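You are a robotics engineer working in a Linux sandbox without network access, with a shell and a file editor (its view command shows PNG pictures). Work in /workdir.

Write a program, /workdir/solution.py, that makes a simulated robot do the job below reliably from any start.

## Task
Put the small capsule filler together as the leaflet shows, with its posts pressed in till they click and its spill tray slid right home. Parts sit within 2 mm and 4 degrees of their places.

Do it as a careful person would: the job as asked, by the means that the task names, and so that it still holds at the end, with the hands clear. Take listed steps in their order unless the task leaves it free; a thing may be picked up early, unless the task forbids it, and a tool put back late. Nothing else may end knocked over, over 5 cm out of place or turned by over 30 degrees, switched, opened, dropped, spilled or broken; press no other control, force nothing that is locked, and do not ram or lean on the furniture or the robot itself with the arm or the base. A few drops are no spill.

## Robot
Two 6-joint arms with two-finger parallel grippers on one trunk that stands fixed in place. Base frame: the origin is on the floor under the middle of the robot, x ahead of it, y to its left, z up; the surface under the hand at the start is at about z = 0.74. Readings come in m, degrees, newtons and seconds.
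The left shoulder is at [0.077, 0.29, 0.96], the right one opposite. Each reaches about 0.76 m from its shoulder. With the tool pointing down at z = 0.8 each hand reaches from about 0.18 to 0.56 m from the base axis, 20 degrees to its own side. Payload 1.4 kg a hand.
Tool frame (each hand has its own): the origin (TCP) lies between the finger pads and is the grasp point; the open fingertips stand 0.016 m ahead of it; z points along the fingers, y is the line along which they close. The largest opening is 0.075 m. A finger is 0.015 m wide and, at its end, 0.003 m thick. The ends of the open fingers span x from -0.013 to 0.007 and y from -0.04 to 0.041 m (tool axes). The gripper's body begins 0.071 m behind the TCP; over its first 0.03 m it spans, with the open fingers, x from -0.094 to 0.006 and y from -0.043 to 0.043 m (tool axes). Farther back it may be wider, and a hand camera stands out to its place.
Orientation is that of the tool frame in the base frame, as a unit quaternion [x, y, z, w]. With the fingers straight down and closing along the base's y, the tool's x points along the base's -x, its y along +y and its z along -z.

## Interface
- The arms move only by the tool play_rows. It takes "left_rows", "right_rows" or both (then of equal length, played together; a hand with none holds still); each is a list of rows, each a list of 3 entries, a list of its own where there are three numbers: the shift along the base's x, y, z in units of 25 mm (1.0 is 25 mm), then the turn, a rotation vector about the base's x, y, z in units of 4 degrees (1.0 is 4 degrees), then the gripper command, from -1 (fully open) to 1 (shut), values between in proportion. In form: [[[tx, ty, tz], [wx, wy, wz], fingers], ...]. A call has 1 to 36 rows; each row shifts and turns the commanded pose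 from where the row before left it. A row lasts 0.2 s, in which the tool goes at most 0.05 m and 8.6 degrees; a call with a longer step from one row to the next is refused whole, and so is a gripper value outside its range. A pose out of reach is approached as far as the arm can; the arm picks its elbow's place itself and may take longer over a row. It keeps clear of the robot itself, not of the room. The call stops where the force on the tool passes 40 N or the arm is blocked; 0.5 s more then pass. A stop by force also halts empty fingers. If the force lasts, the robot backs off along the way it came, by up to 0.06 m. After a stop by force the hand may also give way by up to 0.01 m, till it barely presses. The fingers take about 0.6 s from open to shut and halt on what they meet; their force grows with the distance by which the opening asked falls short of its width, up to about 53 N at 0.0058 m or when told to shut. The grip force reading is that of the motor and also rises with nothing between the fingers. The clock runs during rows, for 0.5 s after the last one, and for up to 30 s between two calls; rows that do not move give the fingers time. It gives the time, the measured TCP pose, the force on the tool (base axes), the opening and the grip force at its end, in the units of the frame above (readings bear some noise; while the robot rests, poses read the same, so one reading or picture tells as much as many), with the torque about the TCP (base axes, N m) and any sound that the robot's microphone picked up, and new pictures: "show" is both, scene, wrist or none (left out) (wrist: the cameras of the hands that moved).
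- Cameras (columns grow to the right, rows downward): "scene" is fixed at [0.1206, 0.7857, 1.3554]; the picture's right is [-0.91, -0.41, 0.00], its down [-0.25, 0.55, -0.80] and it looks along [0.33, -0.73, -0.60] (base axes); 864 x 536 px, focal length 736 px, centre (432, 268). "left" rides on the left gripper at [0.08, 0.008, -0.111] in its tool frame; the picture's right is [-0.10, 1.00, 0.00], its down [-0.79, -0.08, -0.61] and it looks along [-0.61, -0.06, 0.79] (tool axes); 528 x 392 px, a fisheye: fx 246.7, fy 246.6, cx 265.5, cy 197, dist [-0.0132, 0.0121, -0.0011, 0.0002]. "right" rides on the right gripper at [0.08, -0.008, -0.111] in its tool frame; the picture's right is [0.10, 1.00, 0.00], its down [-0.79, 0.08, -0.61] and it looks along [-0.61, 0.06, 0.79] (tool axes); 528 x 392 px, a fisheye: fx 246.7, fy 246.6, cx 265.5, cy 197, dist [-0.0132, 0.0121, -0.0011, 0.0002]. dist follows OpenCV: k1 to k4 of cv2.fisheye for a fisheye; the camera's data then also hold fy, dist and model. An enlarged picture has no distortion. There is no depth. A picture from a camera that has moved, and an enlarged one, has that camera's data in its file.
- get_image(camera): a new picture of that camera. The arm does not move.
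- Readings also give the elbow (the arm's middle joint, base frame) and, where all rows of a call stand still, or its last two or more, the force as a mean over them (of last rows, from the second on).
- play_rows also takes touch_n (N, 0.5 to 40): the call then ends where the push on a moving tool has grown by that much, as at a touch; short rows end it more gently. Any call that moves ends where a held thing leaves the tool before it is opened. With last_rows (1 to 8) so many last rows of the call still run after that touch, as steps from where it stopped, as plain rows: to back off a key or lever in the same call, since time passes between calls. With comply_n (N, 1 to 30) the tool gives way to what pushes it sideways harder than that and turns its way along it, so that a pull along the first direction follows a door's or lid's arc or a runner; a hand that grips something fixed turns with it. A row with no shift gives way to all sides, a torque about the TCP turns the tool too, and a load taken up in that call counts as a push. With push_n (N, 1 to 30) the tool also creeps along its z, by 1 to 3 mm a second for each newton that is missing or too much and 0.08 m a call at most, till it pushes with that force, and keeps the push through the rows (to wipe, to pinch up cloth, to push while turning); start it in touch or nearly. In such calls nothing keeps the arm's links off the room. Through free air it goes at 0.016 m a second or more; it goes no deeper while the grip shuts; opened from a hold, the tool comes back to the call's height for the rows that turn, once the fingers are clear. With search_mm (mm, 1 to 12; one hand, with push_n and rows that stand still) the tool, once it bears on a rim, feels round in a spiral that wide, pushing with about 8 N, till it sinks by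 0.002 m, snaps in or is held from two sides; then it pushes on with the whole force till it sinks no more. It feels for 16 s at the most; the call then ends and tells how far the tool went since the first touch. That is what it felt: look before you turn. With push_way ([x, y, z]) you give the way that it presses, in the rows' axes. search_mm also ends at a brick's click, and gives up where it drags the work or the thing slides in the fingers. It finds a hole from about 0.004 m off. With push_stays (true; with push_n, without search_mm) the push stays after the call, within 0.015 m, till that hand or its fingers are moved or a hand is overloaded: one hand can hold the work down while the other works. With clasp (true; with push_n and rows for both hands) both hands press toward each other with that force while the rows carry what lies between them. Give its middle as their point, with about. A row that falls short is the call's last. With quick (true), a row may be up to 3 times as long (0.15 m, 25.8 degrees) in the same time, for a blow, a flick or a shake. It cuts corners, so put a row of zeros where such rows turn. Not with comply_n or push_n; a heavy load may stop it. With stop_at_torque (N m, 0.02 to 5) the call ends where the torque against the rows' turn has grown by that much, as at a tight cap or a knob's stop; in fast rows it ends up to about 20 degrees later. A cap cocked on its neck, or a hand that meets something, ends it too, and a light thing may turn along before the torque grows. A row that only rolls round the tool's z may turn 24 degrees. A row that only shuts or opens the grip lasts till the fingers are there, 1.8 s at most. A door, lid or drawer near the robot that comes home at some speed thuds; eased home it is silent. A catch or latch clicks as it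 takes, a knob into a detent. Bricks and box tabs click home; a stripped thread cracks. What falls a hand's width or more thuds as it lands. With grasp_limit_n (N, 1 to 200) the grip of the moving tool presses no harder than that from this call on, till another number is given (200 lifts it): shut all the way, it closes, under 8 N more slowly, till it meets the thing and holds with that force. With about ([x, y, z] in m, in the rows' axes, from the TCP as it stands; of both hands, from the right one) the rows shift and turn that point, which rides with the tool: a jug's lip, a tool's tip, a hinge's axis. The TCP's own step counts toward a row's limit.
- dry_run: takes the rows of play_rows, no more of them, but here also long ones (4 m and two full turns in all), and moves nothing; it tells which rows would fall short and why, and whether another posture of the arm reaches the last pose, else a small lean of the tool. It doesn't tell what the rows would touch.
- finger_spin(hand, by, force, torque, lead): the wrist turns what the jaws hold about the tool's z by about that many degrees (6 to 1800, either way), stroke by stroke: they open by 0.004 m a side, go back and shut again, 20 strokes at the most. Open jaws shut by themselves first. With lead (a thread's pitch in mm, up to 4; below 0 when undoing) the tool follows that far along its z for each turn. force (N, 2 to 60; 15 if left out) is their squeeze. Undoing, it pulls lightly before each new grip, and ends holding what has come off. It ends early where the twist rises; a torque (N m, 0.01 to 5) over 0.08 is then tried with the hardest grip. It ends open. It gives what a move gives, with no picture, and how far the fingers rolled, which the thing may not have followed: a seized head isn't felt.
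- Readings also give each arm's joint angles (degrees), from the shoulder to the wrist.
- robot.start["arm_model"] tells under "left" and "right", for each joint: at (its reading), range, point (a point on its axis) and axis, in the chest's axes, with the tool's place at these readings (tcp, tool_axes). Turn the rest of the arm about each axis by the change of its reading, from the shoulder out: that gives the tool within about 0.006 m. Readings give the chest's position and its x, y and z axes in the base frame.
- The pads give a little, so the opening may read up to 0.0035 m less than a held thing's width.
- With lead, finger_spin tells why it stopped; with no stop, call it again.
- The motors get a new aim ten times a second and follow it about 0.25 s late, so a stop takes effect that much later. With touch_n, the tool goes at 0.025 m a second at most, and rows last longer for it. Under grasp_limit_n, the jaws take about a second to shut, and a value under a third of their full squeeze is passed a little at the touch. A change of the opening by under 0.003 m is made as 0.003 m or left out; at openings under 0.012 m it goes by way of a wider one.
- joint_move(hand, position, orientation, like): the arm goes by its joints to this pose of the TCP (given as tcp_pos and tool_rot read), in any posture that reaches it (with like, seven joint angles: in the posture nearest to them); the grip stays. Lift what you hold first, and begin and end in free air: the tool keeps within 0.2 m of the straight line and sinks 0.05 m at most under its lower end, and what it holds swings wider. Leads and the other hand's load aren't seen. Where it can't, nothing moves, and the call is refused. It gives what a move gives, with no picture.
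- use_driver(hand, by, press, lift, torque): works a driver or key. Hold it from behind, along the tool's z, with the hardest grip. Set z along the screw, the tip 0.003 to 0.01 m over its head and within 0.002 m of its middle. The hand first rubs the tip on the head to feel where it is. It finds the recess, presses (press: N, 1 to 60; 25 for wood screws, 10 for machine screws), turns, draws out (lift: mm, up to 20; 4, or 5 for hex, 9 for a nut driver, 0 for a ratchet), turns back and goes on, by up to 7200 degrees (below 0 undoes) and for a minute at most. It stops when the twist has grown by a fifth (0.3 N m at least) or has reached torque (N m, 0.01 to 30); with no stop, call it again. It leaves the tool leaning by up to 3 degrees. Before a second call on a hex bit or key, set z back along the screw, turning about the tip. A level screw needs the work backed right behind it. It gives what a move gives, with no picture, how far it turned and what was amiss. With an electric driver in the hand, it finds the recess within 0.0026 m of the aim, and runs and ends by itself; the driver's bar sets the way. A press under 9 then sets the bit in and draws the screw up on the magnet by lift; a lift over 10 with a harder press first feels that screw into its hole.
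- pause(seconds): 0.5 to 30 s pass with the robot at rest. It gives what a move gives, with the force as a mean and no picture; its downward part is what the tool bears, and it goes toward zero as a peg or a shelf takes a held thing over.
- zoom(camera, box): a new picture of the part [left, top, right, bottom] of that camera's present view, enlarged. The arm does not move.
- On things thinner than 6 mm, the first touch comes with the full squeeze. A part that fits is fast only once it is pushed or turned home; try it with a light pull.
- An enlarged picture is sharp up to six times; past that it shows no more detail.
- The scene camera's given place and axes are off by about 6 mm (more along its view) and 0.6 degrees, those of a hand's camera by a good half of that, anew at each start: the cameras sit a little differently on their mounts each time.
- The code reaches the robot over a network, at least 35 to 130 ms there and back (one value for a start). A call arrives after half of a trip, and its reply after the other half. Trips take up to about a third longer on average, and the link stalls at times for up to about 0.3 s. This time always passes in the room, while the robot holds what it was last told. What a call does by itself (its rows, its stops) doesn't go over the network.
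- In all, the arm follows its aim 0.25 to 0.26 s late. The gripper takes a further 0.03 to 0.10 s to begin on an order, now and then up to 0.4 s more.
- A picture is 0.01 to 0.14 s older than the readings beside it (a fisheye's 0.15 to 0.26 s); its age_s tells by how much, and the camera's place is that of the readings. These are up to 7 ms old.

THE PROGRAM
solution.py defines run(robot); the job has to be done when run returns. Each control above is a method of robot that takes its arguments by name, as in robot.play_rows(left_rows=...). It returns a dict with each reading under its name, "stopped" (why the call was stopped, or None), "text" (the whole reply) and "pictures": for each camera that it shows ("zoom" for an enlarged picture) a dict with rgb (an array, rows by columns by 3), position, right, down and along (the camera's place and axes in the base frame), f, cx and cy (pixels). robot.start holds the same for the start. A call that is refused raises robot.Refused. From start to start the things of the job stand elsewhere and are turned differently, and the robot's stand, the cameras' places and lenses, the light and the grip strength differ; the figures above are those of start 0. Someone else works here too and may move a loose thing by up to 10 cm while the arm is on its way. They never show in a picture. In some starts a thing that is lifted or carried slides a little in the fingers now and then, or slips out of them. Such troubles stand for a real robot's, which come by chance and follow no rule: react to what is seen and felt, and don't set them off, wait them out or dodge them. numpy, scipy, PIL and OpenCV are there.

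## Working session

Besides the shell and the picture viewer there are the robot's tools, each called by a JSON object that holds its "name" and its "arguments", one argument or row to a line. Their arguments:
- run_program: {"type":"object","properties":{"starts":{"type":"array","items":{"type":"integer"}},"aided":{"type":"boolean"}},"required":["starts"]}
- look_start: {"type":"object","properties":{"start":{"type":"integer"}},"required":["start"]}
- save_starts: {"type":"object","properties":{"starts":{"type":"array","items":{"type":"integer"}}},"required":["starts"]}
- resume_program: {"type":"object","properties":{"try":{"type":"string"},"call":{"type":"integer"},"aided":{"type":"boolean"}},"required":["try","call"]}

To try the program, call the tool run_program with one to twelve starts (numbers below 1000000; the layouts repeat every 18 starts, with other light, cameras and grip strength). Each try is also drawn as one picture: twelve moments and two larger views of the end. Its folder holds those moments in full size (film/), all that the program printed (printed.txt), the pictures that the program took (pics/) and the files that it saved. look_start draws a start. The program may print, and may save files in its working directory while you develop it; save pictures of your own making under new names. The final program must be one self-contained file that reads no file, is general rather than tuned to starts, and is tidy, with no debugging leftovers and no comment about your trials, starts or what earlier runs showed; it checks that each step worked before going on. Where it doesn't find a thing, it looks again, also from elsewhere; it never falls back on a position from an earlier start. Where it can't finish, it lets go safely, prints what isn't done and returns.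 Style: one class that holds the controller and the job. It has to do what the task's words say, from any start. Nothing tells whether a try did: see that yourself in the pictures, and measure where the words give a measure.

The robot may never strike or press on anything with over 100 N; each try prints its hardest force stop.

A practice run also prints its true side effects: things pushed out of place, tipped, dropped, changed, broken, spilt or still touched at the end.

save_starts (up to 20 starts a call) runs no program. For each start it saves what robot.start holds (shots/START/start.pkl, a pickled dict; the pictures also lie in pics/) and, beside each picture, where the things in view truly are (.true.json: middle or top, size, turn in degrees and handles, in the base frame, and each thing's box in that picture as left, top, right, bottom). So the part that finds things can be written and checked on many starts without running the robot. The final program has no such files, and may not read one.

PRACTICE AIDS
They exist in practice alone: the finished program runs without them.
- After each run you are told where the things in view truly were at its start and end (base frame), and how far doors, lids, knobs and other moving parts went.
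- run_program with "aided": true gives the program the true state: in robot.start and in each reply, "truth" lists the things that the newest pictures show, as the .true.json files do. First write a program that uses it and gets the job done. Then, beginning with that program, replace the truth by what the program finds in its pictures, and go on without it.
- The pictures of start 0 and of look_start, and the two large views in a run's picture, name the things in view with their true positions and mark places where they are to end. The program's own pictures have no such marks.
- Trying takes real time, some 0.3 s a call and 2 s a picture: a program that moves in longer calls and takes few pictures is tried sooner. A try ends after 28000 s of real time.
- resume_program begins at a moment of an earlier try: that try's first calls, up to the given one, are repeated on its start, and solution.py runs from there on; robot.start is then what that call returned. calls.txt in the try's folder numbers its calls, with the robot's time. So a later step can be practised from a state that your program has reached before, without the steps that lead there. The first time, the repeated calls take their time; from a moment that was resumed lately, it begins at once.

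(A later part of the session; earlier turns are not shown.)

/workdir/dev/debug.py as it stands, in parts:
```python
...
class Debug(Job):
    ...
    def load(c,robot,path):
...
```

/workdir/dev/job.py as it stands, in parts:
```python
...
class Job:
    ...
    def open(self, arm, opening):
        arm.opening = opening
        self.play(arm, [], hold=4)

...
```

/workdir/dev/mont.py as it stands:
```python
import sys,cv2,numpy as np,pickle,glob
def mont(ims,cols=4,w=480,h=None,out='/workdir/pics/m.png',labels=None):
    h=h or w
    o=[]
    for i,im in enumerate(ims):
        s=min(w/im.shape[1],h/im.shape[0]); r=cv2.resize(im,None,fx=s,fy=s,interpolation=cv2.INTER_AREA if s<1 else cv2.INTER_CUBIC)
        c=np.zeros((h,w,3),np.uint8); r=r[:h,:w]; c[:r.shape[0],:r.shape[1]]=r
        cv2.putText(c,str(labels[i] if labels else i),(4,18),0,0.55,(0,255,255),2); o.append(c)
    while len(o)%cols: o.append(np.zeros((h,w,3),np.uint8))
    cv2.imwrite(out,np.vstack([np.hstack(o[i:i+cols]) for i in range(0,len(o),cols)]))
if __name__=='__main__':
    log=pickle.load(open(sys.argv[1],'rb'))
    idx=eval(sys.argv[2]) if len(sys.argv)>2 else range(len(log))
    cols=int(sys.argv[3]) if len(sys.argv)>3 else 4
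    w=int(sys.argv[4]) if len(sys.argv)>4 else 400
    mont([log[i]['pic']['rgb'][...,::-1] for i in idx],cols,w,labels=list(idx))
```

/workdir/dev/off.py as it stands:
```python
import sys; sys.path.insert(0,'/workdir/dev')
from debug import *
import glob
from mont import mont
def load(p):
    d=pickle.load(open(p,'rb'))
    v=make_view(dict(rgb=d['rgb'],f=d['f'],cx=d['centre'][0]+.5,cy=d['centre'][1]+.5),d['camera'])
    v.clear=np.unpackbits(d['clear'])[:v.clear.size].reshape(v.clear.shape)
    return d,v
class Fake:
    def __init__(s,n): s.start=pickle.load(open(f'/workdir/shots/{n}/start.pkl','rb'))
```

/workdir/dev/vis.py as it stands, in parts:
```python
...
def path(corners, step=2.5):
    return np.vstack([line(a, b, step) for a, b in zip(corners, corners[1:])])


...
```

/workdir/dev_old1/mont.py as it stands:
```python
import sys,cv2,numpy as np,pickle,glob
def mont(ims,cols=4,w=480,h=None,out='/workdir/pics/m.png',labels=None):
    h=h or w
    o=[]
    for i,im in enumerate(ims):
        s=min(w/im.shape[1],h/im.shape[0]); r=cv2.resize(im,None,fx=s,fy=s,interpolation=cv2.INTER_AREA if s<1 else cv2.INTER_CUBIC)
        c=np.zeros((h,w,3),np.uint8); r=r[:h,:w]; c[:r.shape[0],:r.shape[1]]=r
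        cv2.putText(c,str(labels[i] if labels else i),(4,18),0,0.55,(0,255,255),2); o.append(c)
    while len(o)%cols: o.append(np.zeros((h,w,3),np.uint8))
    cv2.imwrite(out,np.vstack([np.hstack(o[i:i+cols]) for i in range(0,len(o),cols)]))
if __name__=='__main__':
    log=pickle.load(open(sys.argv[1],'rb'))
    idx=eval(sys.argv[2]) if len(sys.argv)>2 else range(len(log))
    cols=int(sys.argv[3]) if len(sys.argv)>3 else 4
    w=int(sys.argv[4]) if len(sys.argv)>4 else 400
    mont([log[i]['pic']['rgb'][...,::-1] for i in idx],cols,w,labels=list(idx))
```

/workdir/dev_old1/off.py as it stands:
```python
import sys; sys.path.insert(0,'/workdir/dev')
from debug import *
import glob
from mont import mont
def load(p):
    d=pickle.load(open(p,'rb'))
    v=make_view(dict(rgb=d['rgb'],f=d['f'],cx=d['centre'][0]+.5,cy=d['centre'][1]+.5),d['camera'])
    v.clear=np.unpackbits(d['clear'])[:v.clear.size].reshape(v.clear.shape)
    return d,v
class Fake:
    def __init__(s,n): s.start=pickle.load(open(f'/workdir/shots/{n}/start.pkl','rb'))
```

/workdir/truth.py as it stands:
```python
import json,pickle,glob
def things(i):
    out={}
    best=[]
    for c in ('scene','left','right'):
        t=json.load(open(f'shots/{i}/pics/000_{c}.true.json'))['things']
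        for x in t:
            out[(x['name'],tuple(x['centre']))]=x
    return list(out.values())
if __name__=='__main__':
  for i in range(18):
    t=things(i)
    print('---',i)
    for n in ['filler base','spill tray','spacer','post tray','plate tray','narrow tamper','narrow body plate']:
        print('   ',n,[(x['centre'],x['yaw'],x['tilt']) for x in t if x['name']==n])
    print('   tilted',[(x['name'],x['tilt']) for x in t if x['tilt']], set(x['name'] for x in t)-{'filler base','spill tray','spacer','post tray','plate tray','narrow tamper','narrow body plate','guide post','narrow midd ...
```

View /workdir/pics/m.png

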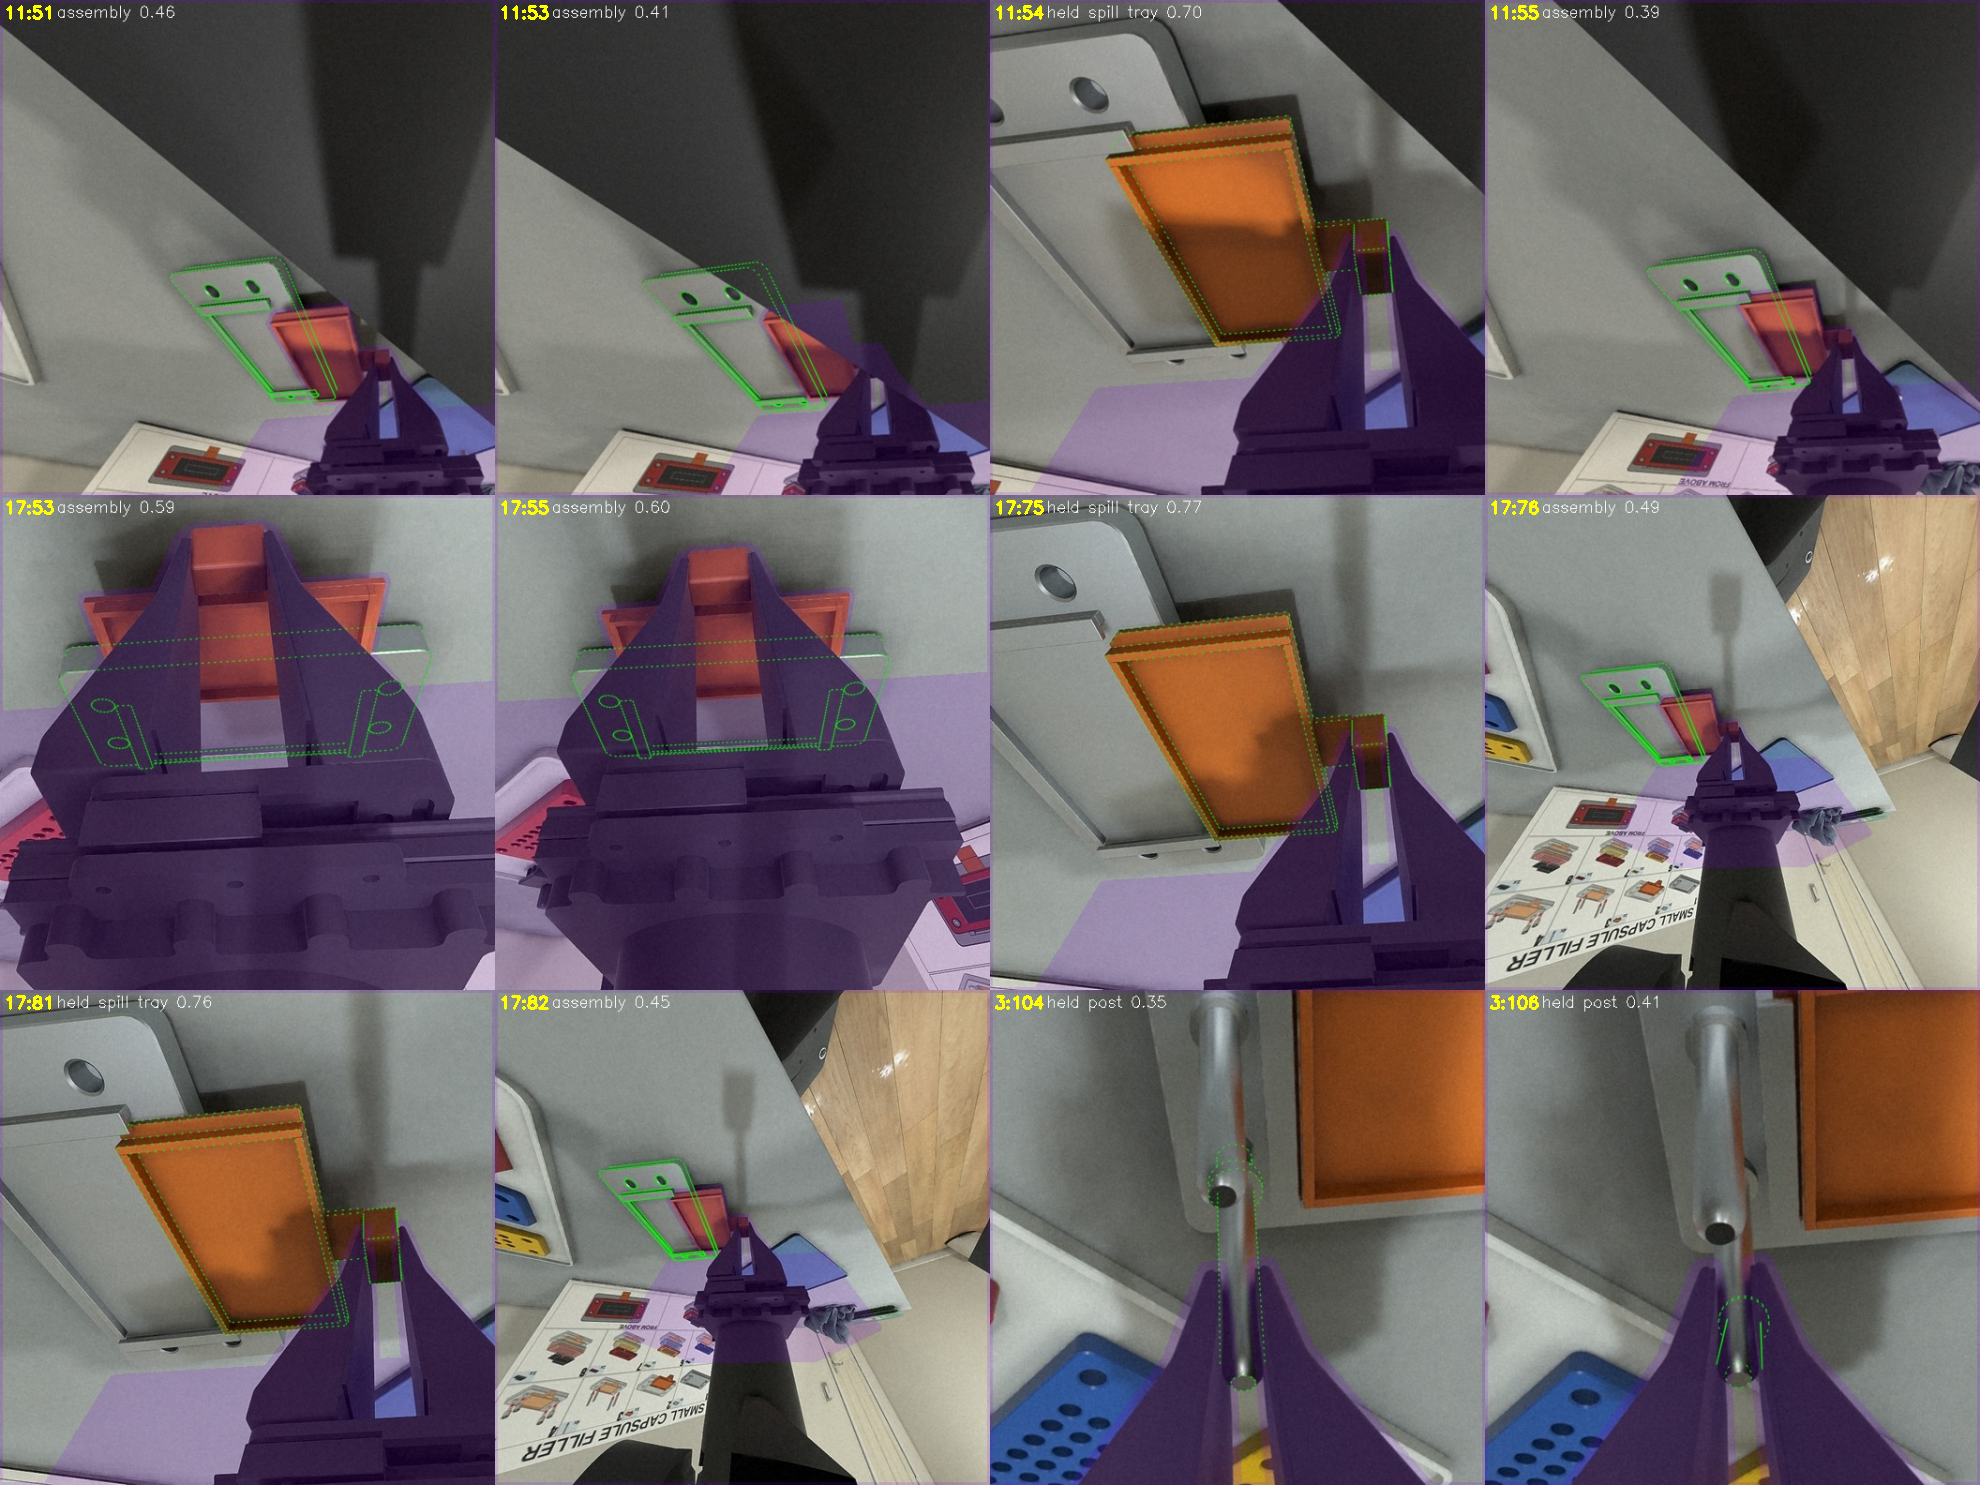

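```bash
cd /workdir && python3 - <<'E'
import re,numpy as np
for n in (1,2,3,9,11,17):
    last=None
    for l in open(f'runs/023_start{n}/log.txt'):
        m=re.match(r'\[(\d+)\] #(\d+) held (.*?) (\d\.\d\d) .* (\d+)$',l)
        if m: last=m.groups()
        m=re.match(r'\[(\d+)\] in hand \[(.*)\] (.*)',l)
        if m:
            v=np.array(m.group(2).split(),float)
            if np.abs(v).max()>1.8 and last[2]!='post': print(n,last,v,m.group(3))
E
echo; awk -F'[][]' '$2>=78 && $2<=112' runs/023_start9/log.txt | cut -c1-150 | grep -v "trim\|adjusted"; echo;  awk -F'[][]' '$2>=425 && $2<=445' runs/023_start17/log.txt | cut -c1-150 | grep -v "trim\|adjusted"; cd dev; python3 t3.py
```

```text
2 ('437', '181', 'yellow plate', '0.72', '400') [ 1.83  0.01 -0.22  0.15 -0.13 -0.28] 53.0
9 ('451', '167', 'spacer', '0.81', '52') [-2.46 -0.04  0.06  0.18  0.27 -0.07] 12.5
9 ('660', '250', 'tamper', '0.77', '117') [ 0.21 -0.04  2.71  0.35 -0.91  0.01] 12.2
17 ('121', '54', 'spill tray', '0.66', '160') [-0.1   0.29  0.03 -0.15 -2.57 -0.6 ] 20.7

[78] #42 base 0.56 0.56 0.56 0.56 0.42 (466.0 -66.1 740.6 yaw -52.0 tilt 0.5) 528
[78] saved survey
[78] cpu 28 real 94 sim 162
[78] base goal (465.4 -65.7 740.0 yaw -52.1 tilt 0.0) (344.2 -62.1 740.0 yaw -136.5 tilt 0.0)
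[78] grip base 0.0 180 8
[80] #43 base 0.58 0.58 0.58 (467.6 -67.8 739.3 yaw -52.4 tilt 0.5) 507
[82] #44 base 0.54 0.54 0.54 (466.9 -67.1 737.0 yaw -52.2 tilt 0.5) 494
[83] hook [-1.78 -0.42  7.66 -0.04 -0.3  -0.04]
[84] hooked [ 0.92 -0.05  6.26 -0.54  0.42 -0.12]
[85] down [ 0.48  1.01  1.03 -0.43  0.33 -0.02]
[86] gap 71.4 71
[88] reply {'stopped': 'stopped in row 13 (right hand): the held thing left the tool; the commanded pose is now the measured one', 'stopped in row 13 
[88] TROUBLE the right arm stopped: stopped in row 13 (right hand): the held thing left the tool; the commanded pose is now the measured one
[91] #45 base 0.56 0.55 0.55 0.46 0.44 (420.5 -69.8 739.5 yaw -84.8 tilt 0.4) 581
[94] #46 base 0.55 0.55 0.55 0.55 0.41 (417.2 -90.2 739.4 yaw -85.6 tilt 0.4) 565
[94] base goal (417.3 -90.1 740.0 yaw -85.6 tilt 0.0) (344.2 -62.1 740.0 yaw -136.5 tilt 0.0)
[94] grip base 0.0 180 8
[97] #47 base 0.61 0.35 0.35 (420.1 -65.7 738.1 yaw -84.4 tilt 0.4) 503
[97] grip base 0.0 180 8
[99] #48 base 0.57 0.57 0.57 (419.9 -65.9 738.1 yaw -84.5 tilt 0.5) 507
[101] #49 base 0.55 0.55 0.55 (420.1 -66.4 737.8 yaw -84.6 tilt 0.4) 491
[102] hook [-3.5   0.06  6.    0.22 -0.15  0.11]
[103] hooked [ 1.76 -0.92  6.09 -0.11  0.13  0.18]
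[104] down [ 1.42  0.22  0.82 -0.19  0.19  0.17]
[105] gap 71.4 71
[112] #50 base 0.59 0.59 0.59 0.51 0.34 (344.7 -64.8 738.4 yaw -137.1 tilt 0.2) 523

[425] #175 set spacer 0.47 (449.3 84.6 758.9 yaw -135.8 tilt 1.2) 106
[425] lies [-0.28 -0.01  1.56 -0.37 -0.35 -0.07]
[425] saved step7
[425] cpu 80 real 390 sim 716
[425] grip lying spacer 5.99 180 -32
[427] #176 lying spacer 0.25 0.25 0.13 (453.8 424.0 751.1 yaw -63.6 tilt 89.8) 102
[427] relay 11.82 [np.float64(15.559307041051913), inf]
[427] grip lying spacer 11.82 0 42
[429] #177 lying spacer 0.12 0.10 0.09 (560.9 248.6 751.8 yaw 91.6 tilt 89.6) 107
[430] reply {'stopped': 'stopped in row 10 (left hand): the force on the tool passed its limit at 40 N (the readings are from after the stop); the com
[430] TROUBLE the left arm stopped: stopped in row 10 (left hand): the force on the tool passed its limit at 40 N (the readings are from after the sto
[431] reply {'stops so far': '1, the hardest at 40 N'}
[432] #178 spacer 0.16 0.12 0.11 0.11 0.09 (590.2 230.5 744.5 yaw -0.0 tilt 0.1) 107
[432] #179 lying spacer 0.22 0.20 0.20 0.20 0.19 (612.7 232.8 750.9 yaw -159.6 tilt 90.0) 98
[433] reply {'stops so far': '1, the hardest at 40 N'}
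[434] #180 spacer 0.29 0.29 0.28 0.27 0.27 (696.3 306.4 743.4 yaw -0.0 tilt 0.4) 114
[434] #181 lying spacer 0.54 0.54 0.51 0.50 0.50 (738.6 318.3 752.6 yaw 93.7 tilt 89.5) 115
[434] relay inf [inf, inf]
[434] TROUBLE there is no way to take the lying spacer
[435] reply {'stops so far': '1, the hardest at 40 N'}
[436] #182 assembly 0.56 (415.1 29.1 740.0 yaw -135.9 tilt 0.6) 1211
[437] #183 set spacer 0.15 (382.1 -25.4 764.0 yaw -135.9 tilt 0.4) 107
[438] reply {'stops so far': '1, the hardest at 40 N'}
[439] #184 assembly 0.55 (417.5 30.6 740.4 yaw -135.5 tilt 0.2) 1108
[440] #185 set spacer 0.14 (384.6 -24.3 787.3 yaw -135.5 tilt 1.1) 107
[441] reply {'stops so far': '1, the hardest at 40 N'}
[442] #186 assembly 0.55 (415.9 29.3 740.0 yaw -136.0 tilt 0.2) 1147
[443] #187 set spacer 0.13 (382.4 -25.1 759.9 yaw -136.0 tilt 1.1) 107
[443] relay inf [inf, inf]
[443] TROUBLE there is no way to take the lying spacer
[444] #188 assembly 0.54 (416.6 29.9 739.2 yaw -135.9 tilt 0.2) 1132
[445] #189 set spacer 0.13 (382.9 -24.8 758.4 yaw -135.8 tilt 1.4) 107
0 (363.0 0.0 740.0 yaw 171.0 tilt 0.0) (354.0 -4.5 740.0 yaw -134.9 tilt 0.0) 1.7 [423, 417] [(np.float64(0.0), (180, 8)), (np.float64(0.0), (180, 8))] 0.2s
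1 (441.0 -68.0 740.0 yaw 99.0 tilt 0.0) (395.0 -53.0 740.0 yaw -143.6 tilt 0.0) 3.7 [487, 416] [(np.float64(1.5), (180, 32)), (np.float64(1.1), (180, 0))] 0.2s
2 (401.0 92.0 740.0 yaw -139.0 tilt 0.0) (313.0 14.5 740.0 yaw -128.8 tilt 0.0) 0.2 [382, 404] [(np.float64(0.0), (180, 8)), (np.float64(0.9), (180, 24))] 0.1s
3 (451.0 101.0 740.0 yaw -52.0 tilt 0.0) (360.0 77.5 740.0 yaw -128.5 tilt 0.0) 1.2 [374, 482] [(np.float64(0.0), (0, 8)), (np.float64(1.3), (180, 16))] 0.2s
4 (496.0 51.0 740.0 yaw 7.0 tilt 0.0) (391.0 38.5 740.0 yaw -134.4 tilt 0.0) 1.3 [422, 474] [(np.float64(1.0), (0, 24)), (np.float64(8.6), (0, 24))] 0.3s
5 (443.0 42.0 740.0 yaw 63.0 tilt 0.0) (400.0 39.5 740.0 yaw -135.0 tilt 0.0) 1.4 [428, 481] [(np.float64(0.5), (0, 8)), (np.float64(8.5), (0, 24))] 0.3s
6 (439.0 -152.0 740.0 yaw -65.0 tilt 0.0) (310.0 -89.5 740.0 yaw -139.9 tilt 0.0) 2.7 [463, 327] [(np.float64(1.5), (0, 32)), (np.float64(0.0), (180, 8))] 0.2s
7 (420.0 -105.0 740.0 yaw -111.0 tilt 0.0) (341.0 -68.0 740.0 yaw -140.4 tilt 0.0) 4.4 [463, 364] [(np.float64(0.7), (0, 8)), (np.float64(0.0), (180, 8))] 0.2s
8 (439.0 15.0 740.0 yaw -121.0 tilt 0.0) (358.0 26.5 740.0 yaw -132.4 tilt 0.0) 0.4 [405, 442] [(np.float64(0.0), (180, 8)), (np.float64(0.4), (180, 8))] 0.2s
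9 (463.0 -85.0 740.0 yaw -53.0 tilt 0.0) (339.0 -54.0 740.0 yaw -138.6 tilt 0.0) 3.4 [451, 372] [(np.float64(1.2), (0, 24)), (np.float64(0.0), (180, 8))] 0.2s
10 (420.0 36.0 740.0 yaw -38.0 tilt 0.0) (305.0 9.0 740.0 yaw -128.4 tilt 0.0) 0.2 [380, 395] [(np.float64(0.0), (0, 8)), (np.float64(0.0), (180, 8))] 0.3s
11 (443.0 -21.0 740.0 yaw -157.0 tilt 0.0) (296.0 -40.0 740.0 yaw -132.2 tilt 0.0) 0.5 [414, 351] [(np.float64(0.1), (180, 8)), (np.float64(0.4), (180, 8))] 0.1s
12 (337.0 49.0 740.0 yaw 56.0 tilt 0.0) (338.0 32.0 740.0 yaw -129.9 tilt 0.0) 0.8 [386, 433] [(np.float64(0.0), (180, 8)), (np.float64(7.5), (0, 8))] 0.3s
13 (378.0 51.0 740.0 yaw 178.0 tilt 0.0) (381.0 48.0 740.0 yaw -132.7 tilt 0.0) 1.0 [408, 474] [(np.float64(0.0), (180, 8)), (np.float64(0.8), (180, 16))] 0.2s
14 (489.0 -35.0 740.0 yaw -46.0 tilt 0.0) (412.0 -37.0 740.0 yaw -143.2 tilt 0.0) 3.9 [487, 439] [(np.float64(1.2), (0, 24)), (np.float64(0.0), (180, 8))] 0.1s
15 (438.0 -76.0 740.0 yaw 95.0 tilt 0.0) (410.0 -33.0 740.0 yaw -142.7 tilt 0.0) 3.8 [483, 440] [(np.float64(1.6), (180, 32)), (np.float64(1.5), (180, 8))] 0.2s
16 (403.0 3.0 740.0 yaw -93.0 tilt 0.0) (361.0 0.0 740.0 yaw -135.1 tilt 0.0) 0.8 [425, 425] [(np.float64(0.0), (0, 8)), (np.float64(0.0), (180, 8))] 0.1s
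17 (528.0 25.0 740.0 yaw 19.0 tilt 0.0) (410.0 48.5 740.0 yaw -135.1 tilt 0.0) 1.9 [431, 494] [(np.float64(2.7), (0, 32)), (np.float64(8.8), (0, 32))] 0.2s
```

```bash
cd /workdir && awk -F'[][]' '$2>=88 && $2<=97' runs/023_start9/log.txt | cut -c1-250; sed -n 86,98p runs/023_start9/calls.txt | cut -c1-200; grep "spacer" runs/023_start17/log.txt | head -8 | cut -c1-150; python3 - <<'E'
import sys,cv2
sys.path.insert(0,'dev')
from mont import mont
L=[('9',45),('9',46),('9',47),('17',176),('17',177),('17',179),('17',181),('1',155)]
ims=[cv2.imread(f'runs/023_start{a}/dbg/{b:03d}.jpg') for a,b in L]
mont(ims,4,495,labels=[f'{a}:{b}' for a,b in L])
E
```

```text
[88] reply {'stopped': 'stopped in row 13 (right hand): the held thing left the tool; the commanded pose is now the measured one', 'stopped in row 13 (right hand)': 'the held thing left the tool; the commanded pose is now the measured one'}
[88] TROUBLE the right arm stopped: stopped in row 13 (right hand): the held thing left the tool; the commanded pose is now the measured one
[91] #45 base 0.56 0.55 0.55 0.46 0.44 (420.5 -69.8 739.5 yaw -84.8 tilt 0.4) 581
[94] #46 base 0.55 0.55 0.55 0.55 0.41 (417.2 -90.2 739.4 yaw -85.6 tilt 0.4) 565
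[94] adjusted [1. 2. 3. 3. 1. 2. 2. 1. 1. 2. 2. 2. 1. 1. 5. 1. 2. 3. 5. 4. 1.] [ 0.    0.36  0.6   1.34  0.68 -2.76] [ 8.85 -6.99  0.94]
[94] base goal (417.3 -90.1 740.0 yaw -85.6 tilt 0.0) (344.2 -62.1 740.0 yaw -136.5 tilt 0.0)
[94] grip base 0.0 180 8
[97] #47 base 0.61 0.35 0.35 (420.1 -65.7 738.1 yaw -84.4 tilt 0.4) 503
[97] grip base 0.0 180 8
86 177.9 s play_rows
87 179.7 s play_rows
88 183.3 s play_rows
89 185.7 s play_rows
90 188.3 s play_rows
91 188.4 s zoom
92 193.3 s play_rows
93 199.1 s play_rows
94 199.1 s zoom
95 206.3 s play_rows
96 211.7 s play_rows
97 211.8 s zoom
98 213.5 s play_rows
[51] #22 spacer 0.64 0.64 0.64 0.33 0.33 (456.7 427.6 743.5 yaw 0.0 tilt 0.2) 107
[51] #23 lying spacer 0.62 0.50 0.43 0.40 0.39 (456.0 434.6 751.1 yaw 103.9 tilt 89.9) 111
[53] #25 spacer 0.56 0.37 0.35 0.33 0.26 (460.2 426.2 744.5 yaw 0.0 tilt 0.3) 106
[53] #26 lying spacer 0.56 0.56 0.55 0.55 0.19 (525.8 487.2 750.3 yaw -94.2 tilt 89.8) 109
[55] #28 spacer 0.61 0.60 0.37 0.37 0.37 (608.2 183.3 742.4 yaw -0.0 tilt 0.1) 107
[55] #29 lying spacer 0.59 0.59 0.59 0.46 0.42 (532.2 172.0 748.4 yaw 172.2 tilt 89.9) 112
[57] #31 spacer 0.19 0.18 0.17 0.15 0.14 (433.6 180.1 743.8 yaw 0.0 tilt 0.1) 107
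[57] #32 lying spacer 0.33 0.33 0.33 0.33 0.32 (435.9 183.7 750.8 yaw -87.1 tilt 89.8) 110
```

View /workdir/pics/m.png

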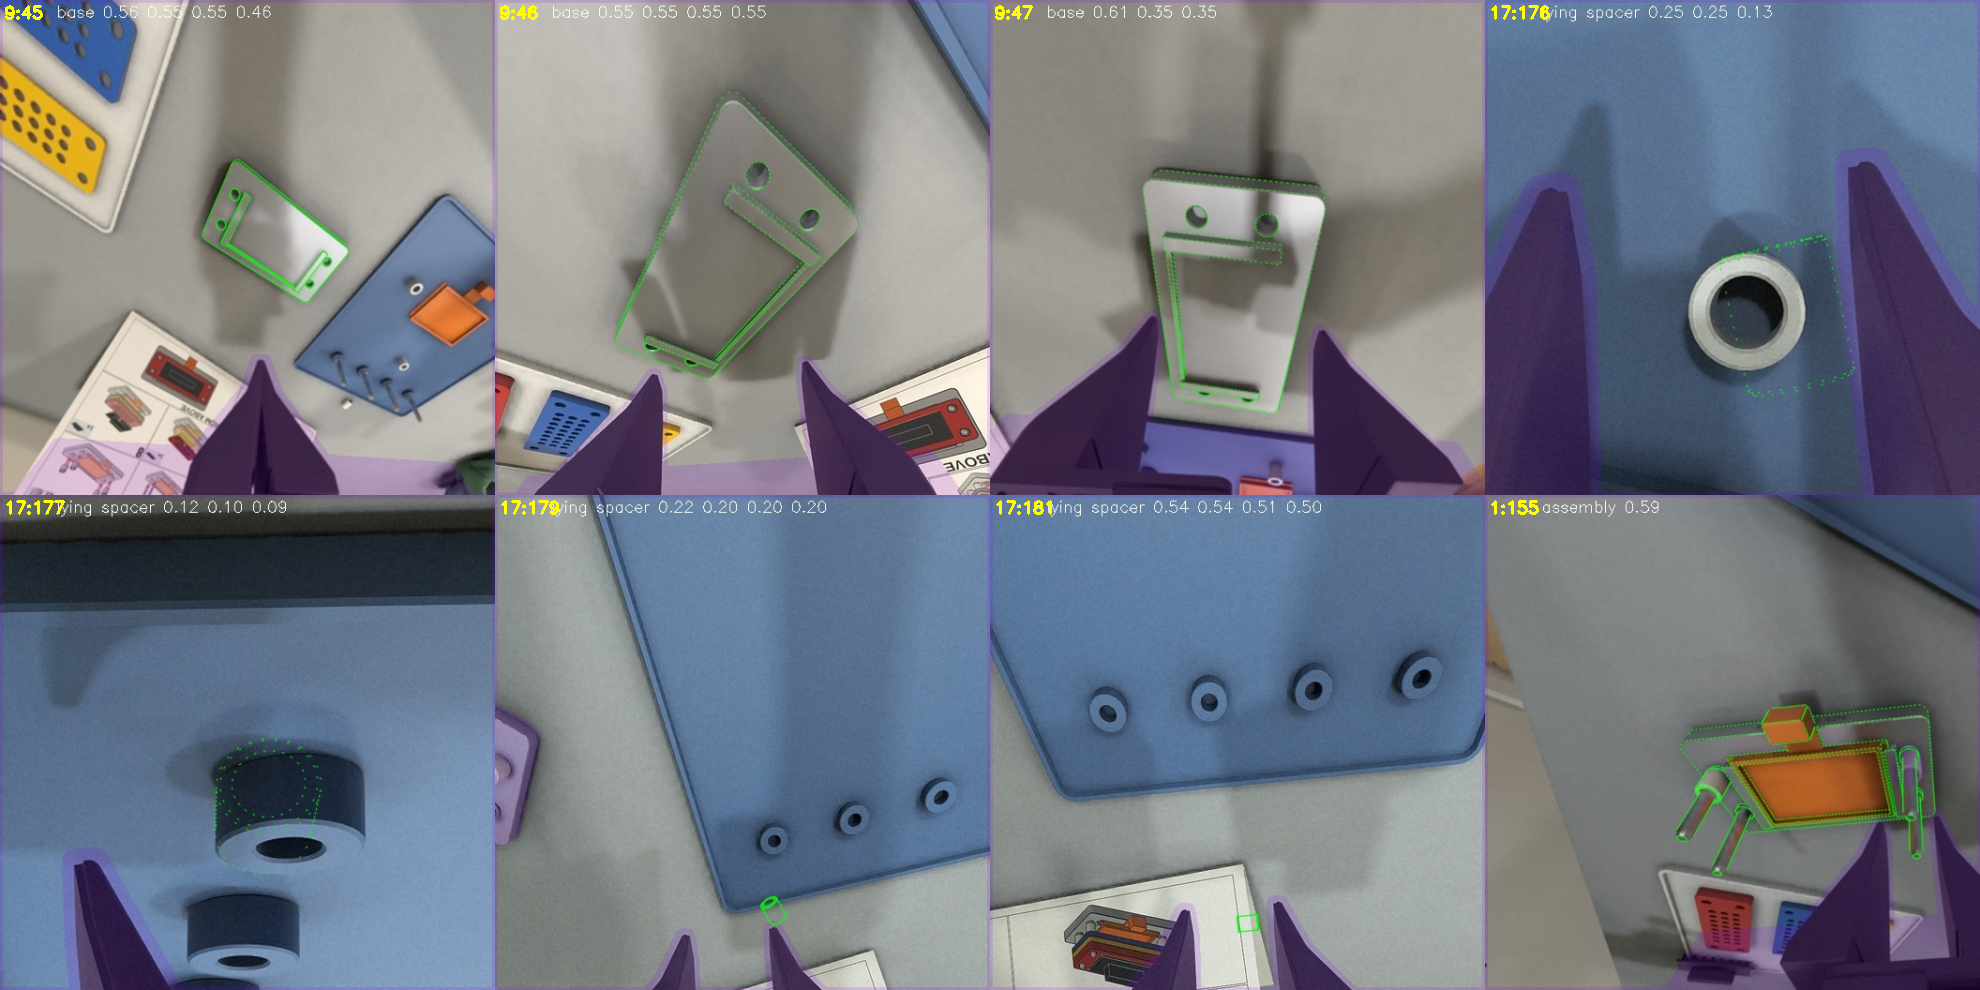

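```bash
cd /workdir && awk -F'[][]' '$2>=55 && $2<=125' runs/023_start9/log.txt | grep "base\|adjusted\|assembly" | cut -c1-200; python3 - <<'E'
import sys; sys.path.insert(0,'dev')
from debug import *
d=pickle.load(open('runs/023_start9/step0.state','rb'))
for s in d['sightings']: print(s.arm.side,s.mark,(s.joints/DEG).round(1),(s.seen[:3,3]/MM).round(0))
E
```

```text
[60] #34 base 0.49 0.49 0.49 0.49 0.19 (465.5 -65.0 739.6 yaw -52.3 tilt 0.2) 532
[63] #35 base 0.60 0.60 0.60 0.60 0.45 (462.1 -91.3 742.3 yaw -52.7 tilt 0.6) 502
[63] adjusted [2. 1. 3. 2. 1. 2. 2. 1. 1. 2. 2. 2. 1.] [-0.    0.31  0.58  1.18  0.75 -2.23] [ 7.88 -6.55  0.58]
[65] #36 base 0.58 0.57 0.57 0.57 0.44 (462.9 -91.1 740.8 yaw -53.0 tilt 0.7) 515
[65] adjusted [2. 1. 3. 2. 1. 2. 2. 1. 1. 2. 2. 2. 1. 1.] [ 0.    0.36  0.63  1.19  0.5  -2.65] [ 8.58 -6.26  1.08]
[67] #37 base 0.52 0.52 0.52 0.43 0.43 (464.5 -88.7 739.8 yaw -52.8 tilt 1.2) 565
[67] adjusted [2. 1. 3. 2. 1. 2. 2. 1. 1. 2. 2. 2. 1. 1. 5.] [-0.    0.33  0.72  1.2   0.61 -2.68] [ 8.96 -6.8   1.3 ]
[69] #38 base 0.61 0.61 0.61 0.61 0.45 (462.3 -89.9 740.8 yaw -53.0 tilt 0.4) 497
[69] adjusted [2. 1. 3. 2. 1. 2. 2. 1. 1. 2. 2. 2. 1. 1. 5. 1.] [-0.01  0.4   0.59  1.3   0.65 -2.76] [ 8.76 -6.9   1.11]
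[72] #39 base 0.54 0.54 0.53 0.53 0.40 (469.7 -63.5 741.3 yaw -52.3 tilt 0.6) 524
[72] adjusted [2. 2. 2. 2. 1. 2. 2. 1. 1. 2. 2. 2. 1. 1. 5. 1. 1.] [-0.01 -0.02  1.04  9.12 -2.74 -2.6 ] [44.57  9.07 -8.43]
[74] #40 base 0.63 0.63 0.63 0.45 0.35 (469.1 -62.8 740.3 yaw -51.9 tilt 1.2) 468
[74] adjusted [2. 2. 3. 2. 1. 2. 2. 1. 1. 2. 2. 2. 1. 1. 5. 1. 2. 2.] [-0.02  0.04  1.09  9.01 -2.43 -2.44] [44.23  9.88 -7.97]
[76] #41 base 0.62 0.62 0.62 0.48 0.31 (472.1 -65.4 740.9 yaw -52.4 tilt 0.7) 460
[76] adjusted [1. 2. 3. 2. 1. 2. 2. 1. 1. 2. 2. 2. 1. 1. 5. 1. 2. 2. 4.] [-0.02  0.09  1.2   8.85 -2.52 -2.69] [44.43  9.7  -7.43]
[78] #42 base 0.56 0.56 0.56 0.56 0.42 (466.0 -66.1 740.6 yaw -52.0 tilt 0.5) 528
[78] adjusted [1. 2. 3. 3. 1. 2. 2. 1. 1. 2. 2. 2. 1. 1. 5. 1. 2. 3. 5. 4.] [-0.03  0.2   0.18  9.87 -2.6  -2.53] [ 42.84   8.93 -11.02]
[78] base goal (465.4 -65.7 740.0 yaw -52.1 tilt 0.0) (344.2 -62.1 740.0 yaw -136.5 tilt 0.0)
[78] grip base 0.0 180 8
[80] #43 base 0.58 0.58 0.58 (467.6 -67.8 739.3 yaw -52.4 tilt 0.5) 507
[82] #44 base 0.54 0.54 0.54 (466.9 -67.1 737.0 yaw -52.2 tilt 0.5) 494
[91] #45 base 0.56 0.55 0.55 0.46 0.44 (420.5 -69.8 739.5 yaw -84.8 tilt 0.4) 581
[94] #46 base 0.55 0.55 0.55 0.55 0.41 (417.2 -90.2 739.4 yaw -85.6 tilt 0.4) 565
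[94] adjusted [1. 2. 3. 3. 1. 2. 2. 1. 1. 2. 2. 2. 1. 1. 5. 1. 2. 3. 5. 4. 1.] [ 0.    0.36  0.6   1.34  0.68 -2.76] [ 8.85 -6.99  0.94]
[94] base goal (417.3 -90.1 740.0 yaw -85.6 tilt 0.0) (344.2 -62.1 740.0 yaw -136.5 tilt 0.0)
[94] grip base 0.0 180 8
[97] #47 base 0.61 0.35 0.35 (420.1 -65.7 738.1 yaw -84.4 tilt 0.4) 503
[97] grip base 0.0 180 8
[99] #48 base 0.57 0.57 0.57 (419.9 -65.9 738.1 yaw -84.5 tilt 0.5) 507
[101] #49 base 0.55 0.55 0.55 (420.1 -66.4 737.8 yaw -84.6 tilt 0.4) 491
[112] #50 base 0.59 0.59 0.59 0.51 0.34 (344.7 -64.8 738.4 yaw -137.1 tilt 0.2) 523
[114] #51 base 0.57 0.57 0.57 0.43 0.30 (345.0 -63.5 737.9 yaw -137.1 tilt 0.4) 482
[114] adjusted [1. 2. 3. 3. 1. 2. 2. 1. 1. 2. 2. 2. 1. 1. 5. 1. 2. 2. 5. 4. 1. 3.] [-0.01  0.17  0.39  9.66 -2.58 -2.57] [ 43.15   9.05 -10.07]
[114] base goal (345.1 -63.7 740.0 yaw -137.1 tilt 0.0) (344.2 -62.1 740.0 yaw -136.5 tilt 0.0)
right None [-15.4  -0.3 107.   73.2  90.2  -0.3] [ -0.  -5. 139.]
right 2 [-10.1  19.1  98.4  62.4  90.    1.4] [  -3. -134.  257.]
right 2 [  9.    1.3 132.6  37.4  92.4 -53. ] [ -4. -88. 201.]
right 2 [-21.7   2.8 129.9  38.9  93.4  57. ] [ -0. -86. 208.]
right 2 [ -6.4  -4.3 135.3  29.5  92.9   4.2] [ -4. -92. 203.]
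right 2 [ -6.4   8.4 123.5  38.4  92.6   4. ] [ -6. -92. 207.]
left None [-15.2  -0.5 107.3  73.1  89.6   0. ] [ -5.  -3. 140.]
left 8 [29.  23.3 91.3 65.2 90.1  2. ] [  13. -114.  268.]
left 8 [ 16.2  21.1 108.4  49.1  89.6  59.2] [ -3. -80. 218.]
left 8 [ 38.9  17.  114.1  47.   89.  -54.2] [ 15. -96. 205.]
left 8 [ 28.4   3.2 130.7  24.2  90.5   4.7] [ 12. -88. 210.]
left 8 [ 27.6  26.7 100.5  51.1  89.4   4.1] [ 11. -84. 214.]
left 31 [43.3 62.8 43.1 52.3 89.9  3.4] [-18. -72. 189.]
left 31 [ 54.   60.1  50.9  50.9 126.1  66.5] [  1. -83. 181.]
left 31 [ 40.1  59.2  49.6  54.9  63.1 -58. ] [  4. -85. 178.]
left 31 [45.4 53.2 65.1 29.6 90.2  3.9] [  0. -80. 163.]
right 32 [30.3 55.7 54.8 59.6 92.8  3.3] [ 13. -67. 199.]
right 32 [ 40.7  49.9  65.   55.2  92.5 -48.6] [ -5. -85. 187.]
right 32 [24.2 53.  59.  58.2 92.3 54.7] [ -5. -83. 191.]
right 32 [32.6 35.4 91.6 23.  93.6  3.8] [  1. -83. 167.]
left 34 [47.2 53.6 61.1 42.7 90.2  4.2] [-15. -76. 181.]
right 35 [ 44.1  25.9 105.8  27.9  93.4   3.6] [ -0. -84. 177.]
```

```bash
cd /workdir && python3 - <<'E'
from truth import things
import numpy as np
for n in (0,17): 
    for t in things(n):
        if t['name'] not in('guide post',): print(n,t['name'],t['centre'],t.get('size'),t['yaw'],t['tilt'])
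for n in range(18):
    T=things(n); print(n,[(t['name'][:5],t['centre'][:2],t['yaw']) for t in T if t['name'] in('post tray','plate tray')],[(t['name'],t['centre']) for t in T if not any(w in t['name'] for w in('post','tray','narrow','spacer','base'))])
import sys,cv2
sys.path.insert(0,'dev')
from mont import mont
mont([cv2.imread(f'shots/{n}/pics/000_scene.png') for n in (1,4,6,11,14,17)],3,660,labels=(1,4,6,11,14,17))
E
```

```text
0 filler base [0.363, 0.0, 0.751] [0.152, 0.08, 0.022] 171.0 0
0 spill tray [0.31, 0.252, 0.753] [0.1, 0.082, 0.018] -77.0 0
0 spacer [0.505, 0.239, 0.753] [0.014, 0.014, 0.018] -165.0 0
0 spacer [0.457, 0.407, 0.753] [0.014, 0.014, 0.018] -67.0 0
0 spacer [0.362, 0.369, 0.753] [0.014, 0.014, 0.018] 67.0 0
0 spacer [0.352, 0.151, 0.753] [0.014, 0.014, 0.018] -156.0 0
0 narrow body plate [0.366, -0.209, 0.748] [0.146, 0.054, 0.009] -93.0 0
0 narrow middle plate [0.448, -0.214, 0.748] [0.146, 0.054, 0.009] -93.0 0
0 narrow capping plate [0.285, -0.205, 0.75] [0.146, 0.054, 0.012] -93.0 0
0 narrow tamper [0.359, -0.333, 0.761] [0.098, 0.038, 0.034] -3.0 0
0 post tray [0.372, 0.266, 0.747] [0.27, 0.28, 0.014] -77.0 0
0 plate tray [0.364, -0.245, 0.744] [0.27, 0.28, 0.008] -93.0 0
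17 filler base [0.528, 0.025, 0.751] [0.152, 0.08, 0.022] 19.0 0
17 spill tray [0.367, 0.293, 0.753] [0.1, 0.082, 0.018] -62.0 0
17 spacer [0.608, 0.192, 0.749] [0.014, 0.014, 0.018] 9.0 0
17 spacer [0.539, 0.175, 0.746] [0.014, 0.014, 0.018] 63.0 90
17 spacer [0.453, 0.43, 0.753] [0.014, 0.014, 0.018] 16.0 0
17 spacer [0.518, 0.484, 0.746] [0.014, 0.014, 0.018] -3.0 90
17 narrow body plate [0.503, -0.192, 0.748] [0.146, 0.054, 0.009] -90.0 0
17 narrow middle plate [0.585, -0.192, 0.748] [0.146, 0.054, 0.009] -90.0 0
17 narrow capping plate [0.421, -0.192, 0.75] [0.146, 0.054, 0.012] -90.0 0
17 narrow tamper [0.502, -0.316, 0.761] [0.098, 0.038, 0.034] 0.0 0
17 post tray [0.46, 0.325, 0.747] [0.27, 0.28, 0.014] -90.0 0
17 plate tray [0.503, -0.228, 0.744] [0.27, 0.28, 0.008] -90.0 0
0 [('post ', [0.372, 0.266], -77.0), ('plate', [0.364, -0.245], -93.0)] []
1 [('plate', [0.459, -0.333], -82.0), ('post ', [0.445, 0.227], -81.0)] []
2 [('plate', [0.344, -0.249], -91.0), ('post ', [0.343, 0.338], -85.0)] []
3 [('plate', [0.392, -0.172], -85.0), ('post ', [0.37, 0.387], -87.0)] []
4 [('post ', [0.441, 0.311], -96.0), ('plate', [0.479, -0.204], -81.0)] []
5 [('post ', [0.45, 0.332], -88.0), ('plate', [0.473, -0.253], -95.0)] []
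6 [('plate', [0.373, -0.414], -94.0), ('post ', [0.36, 0.175], -90.0)] []
7 [('plate', [0.391, -0.352], -94.0), ('post ', [0.417, 0.156], -83.0)] []
8 [('post ', [0.409, 0.326], -89.0), ('plate', [0.408, -0.273], -80.0)] []
9 [('plate', [0.389, -0.373], -91.0), ('post ', [0.399, 0.175], -83.0)] []
10 [('plate', [0.355, -0.235], -70.0), ('post ', [0.377, 0.343], -86.0)] []
11 [('post ', [0.346, 0.247], -87.0), ('plate', [0.4, -0.357], -95.0)] []
12 [('plate', [0.348, -0.213], -81.0), ('post ', [0.353, 0.307], -81.0)] []
13 [('plate', [0.435, -0.204], -82.0), ('post ', [0.431, 0.33], -97.0)] []
14 [('plate', [0.47, -0.331], -69.0), ('post ', [0.462, 0.227], -88.0)] []
15 [('plate', [0.467, -0.351], -105.0), ('post ', [0.46, 0.225], -90.0)] []
16 [('plate', [0.425, -0.278], -96.0), ('post ', [0.411, 0.278], -91.0)] []
17 [('post ', [0.46, 0.325], -90.0), ('plate', [0.503, -0.228], -90.0)] []
```

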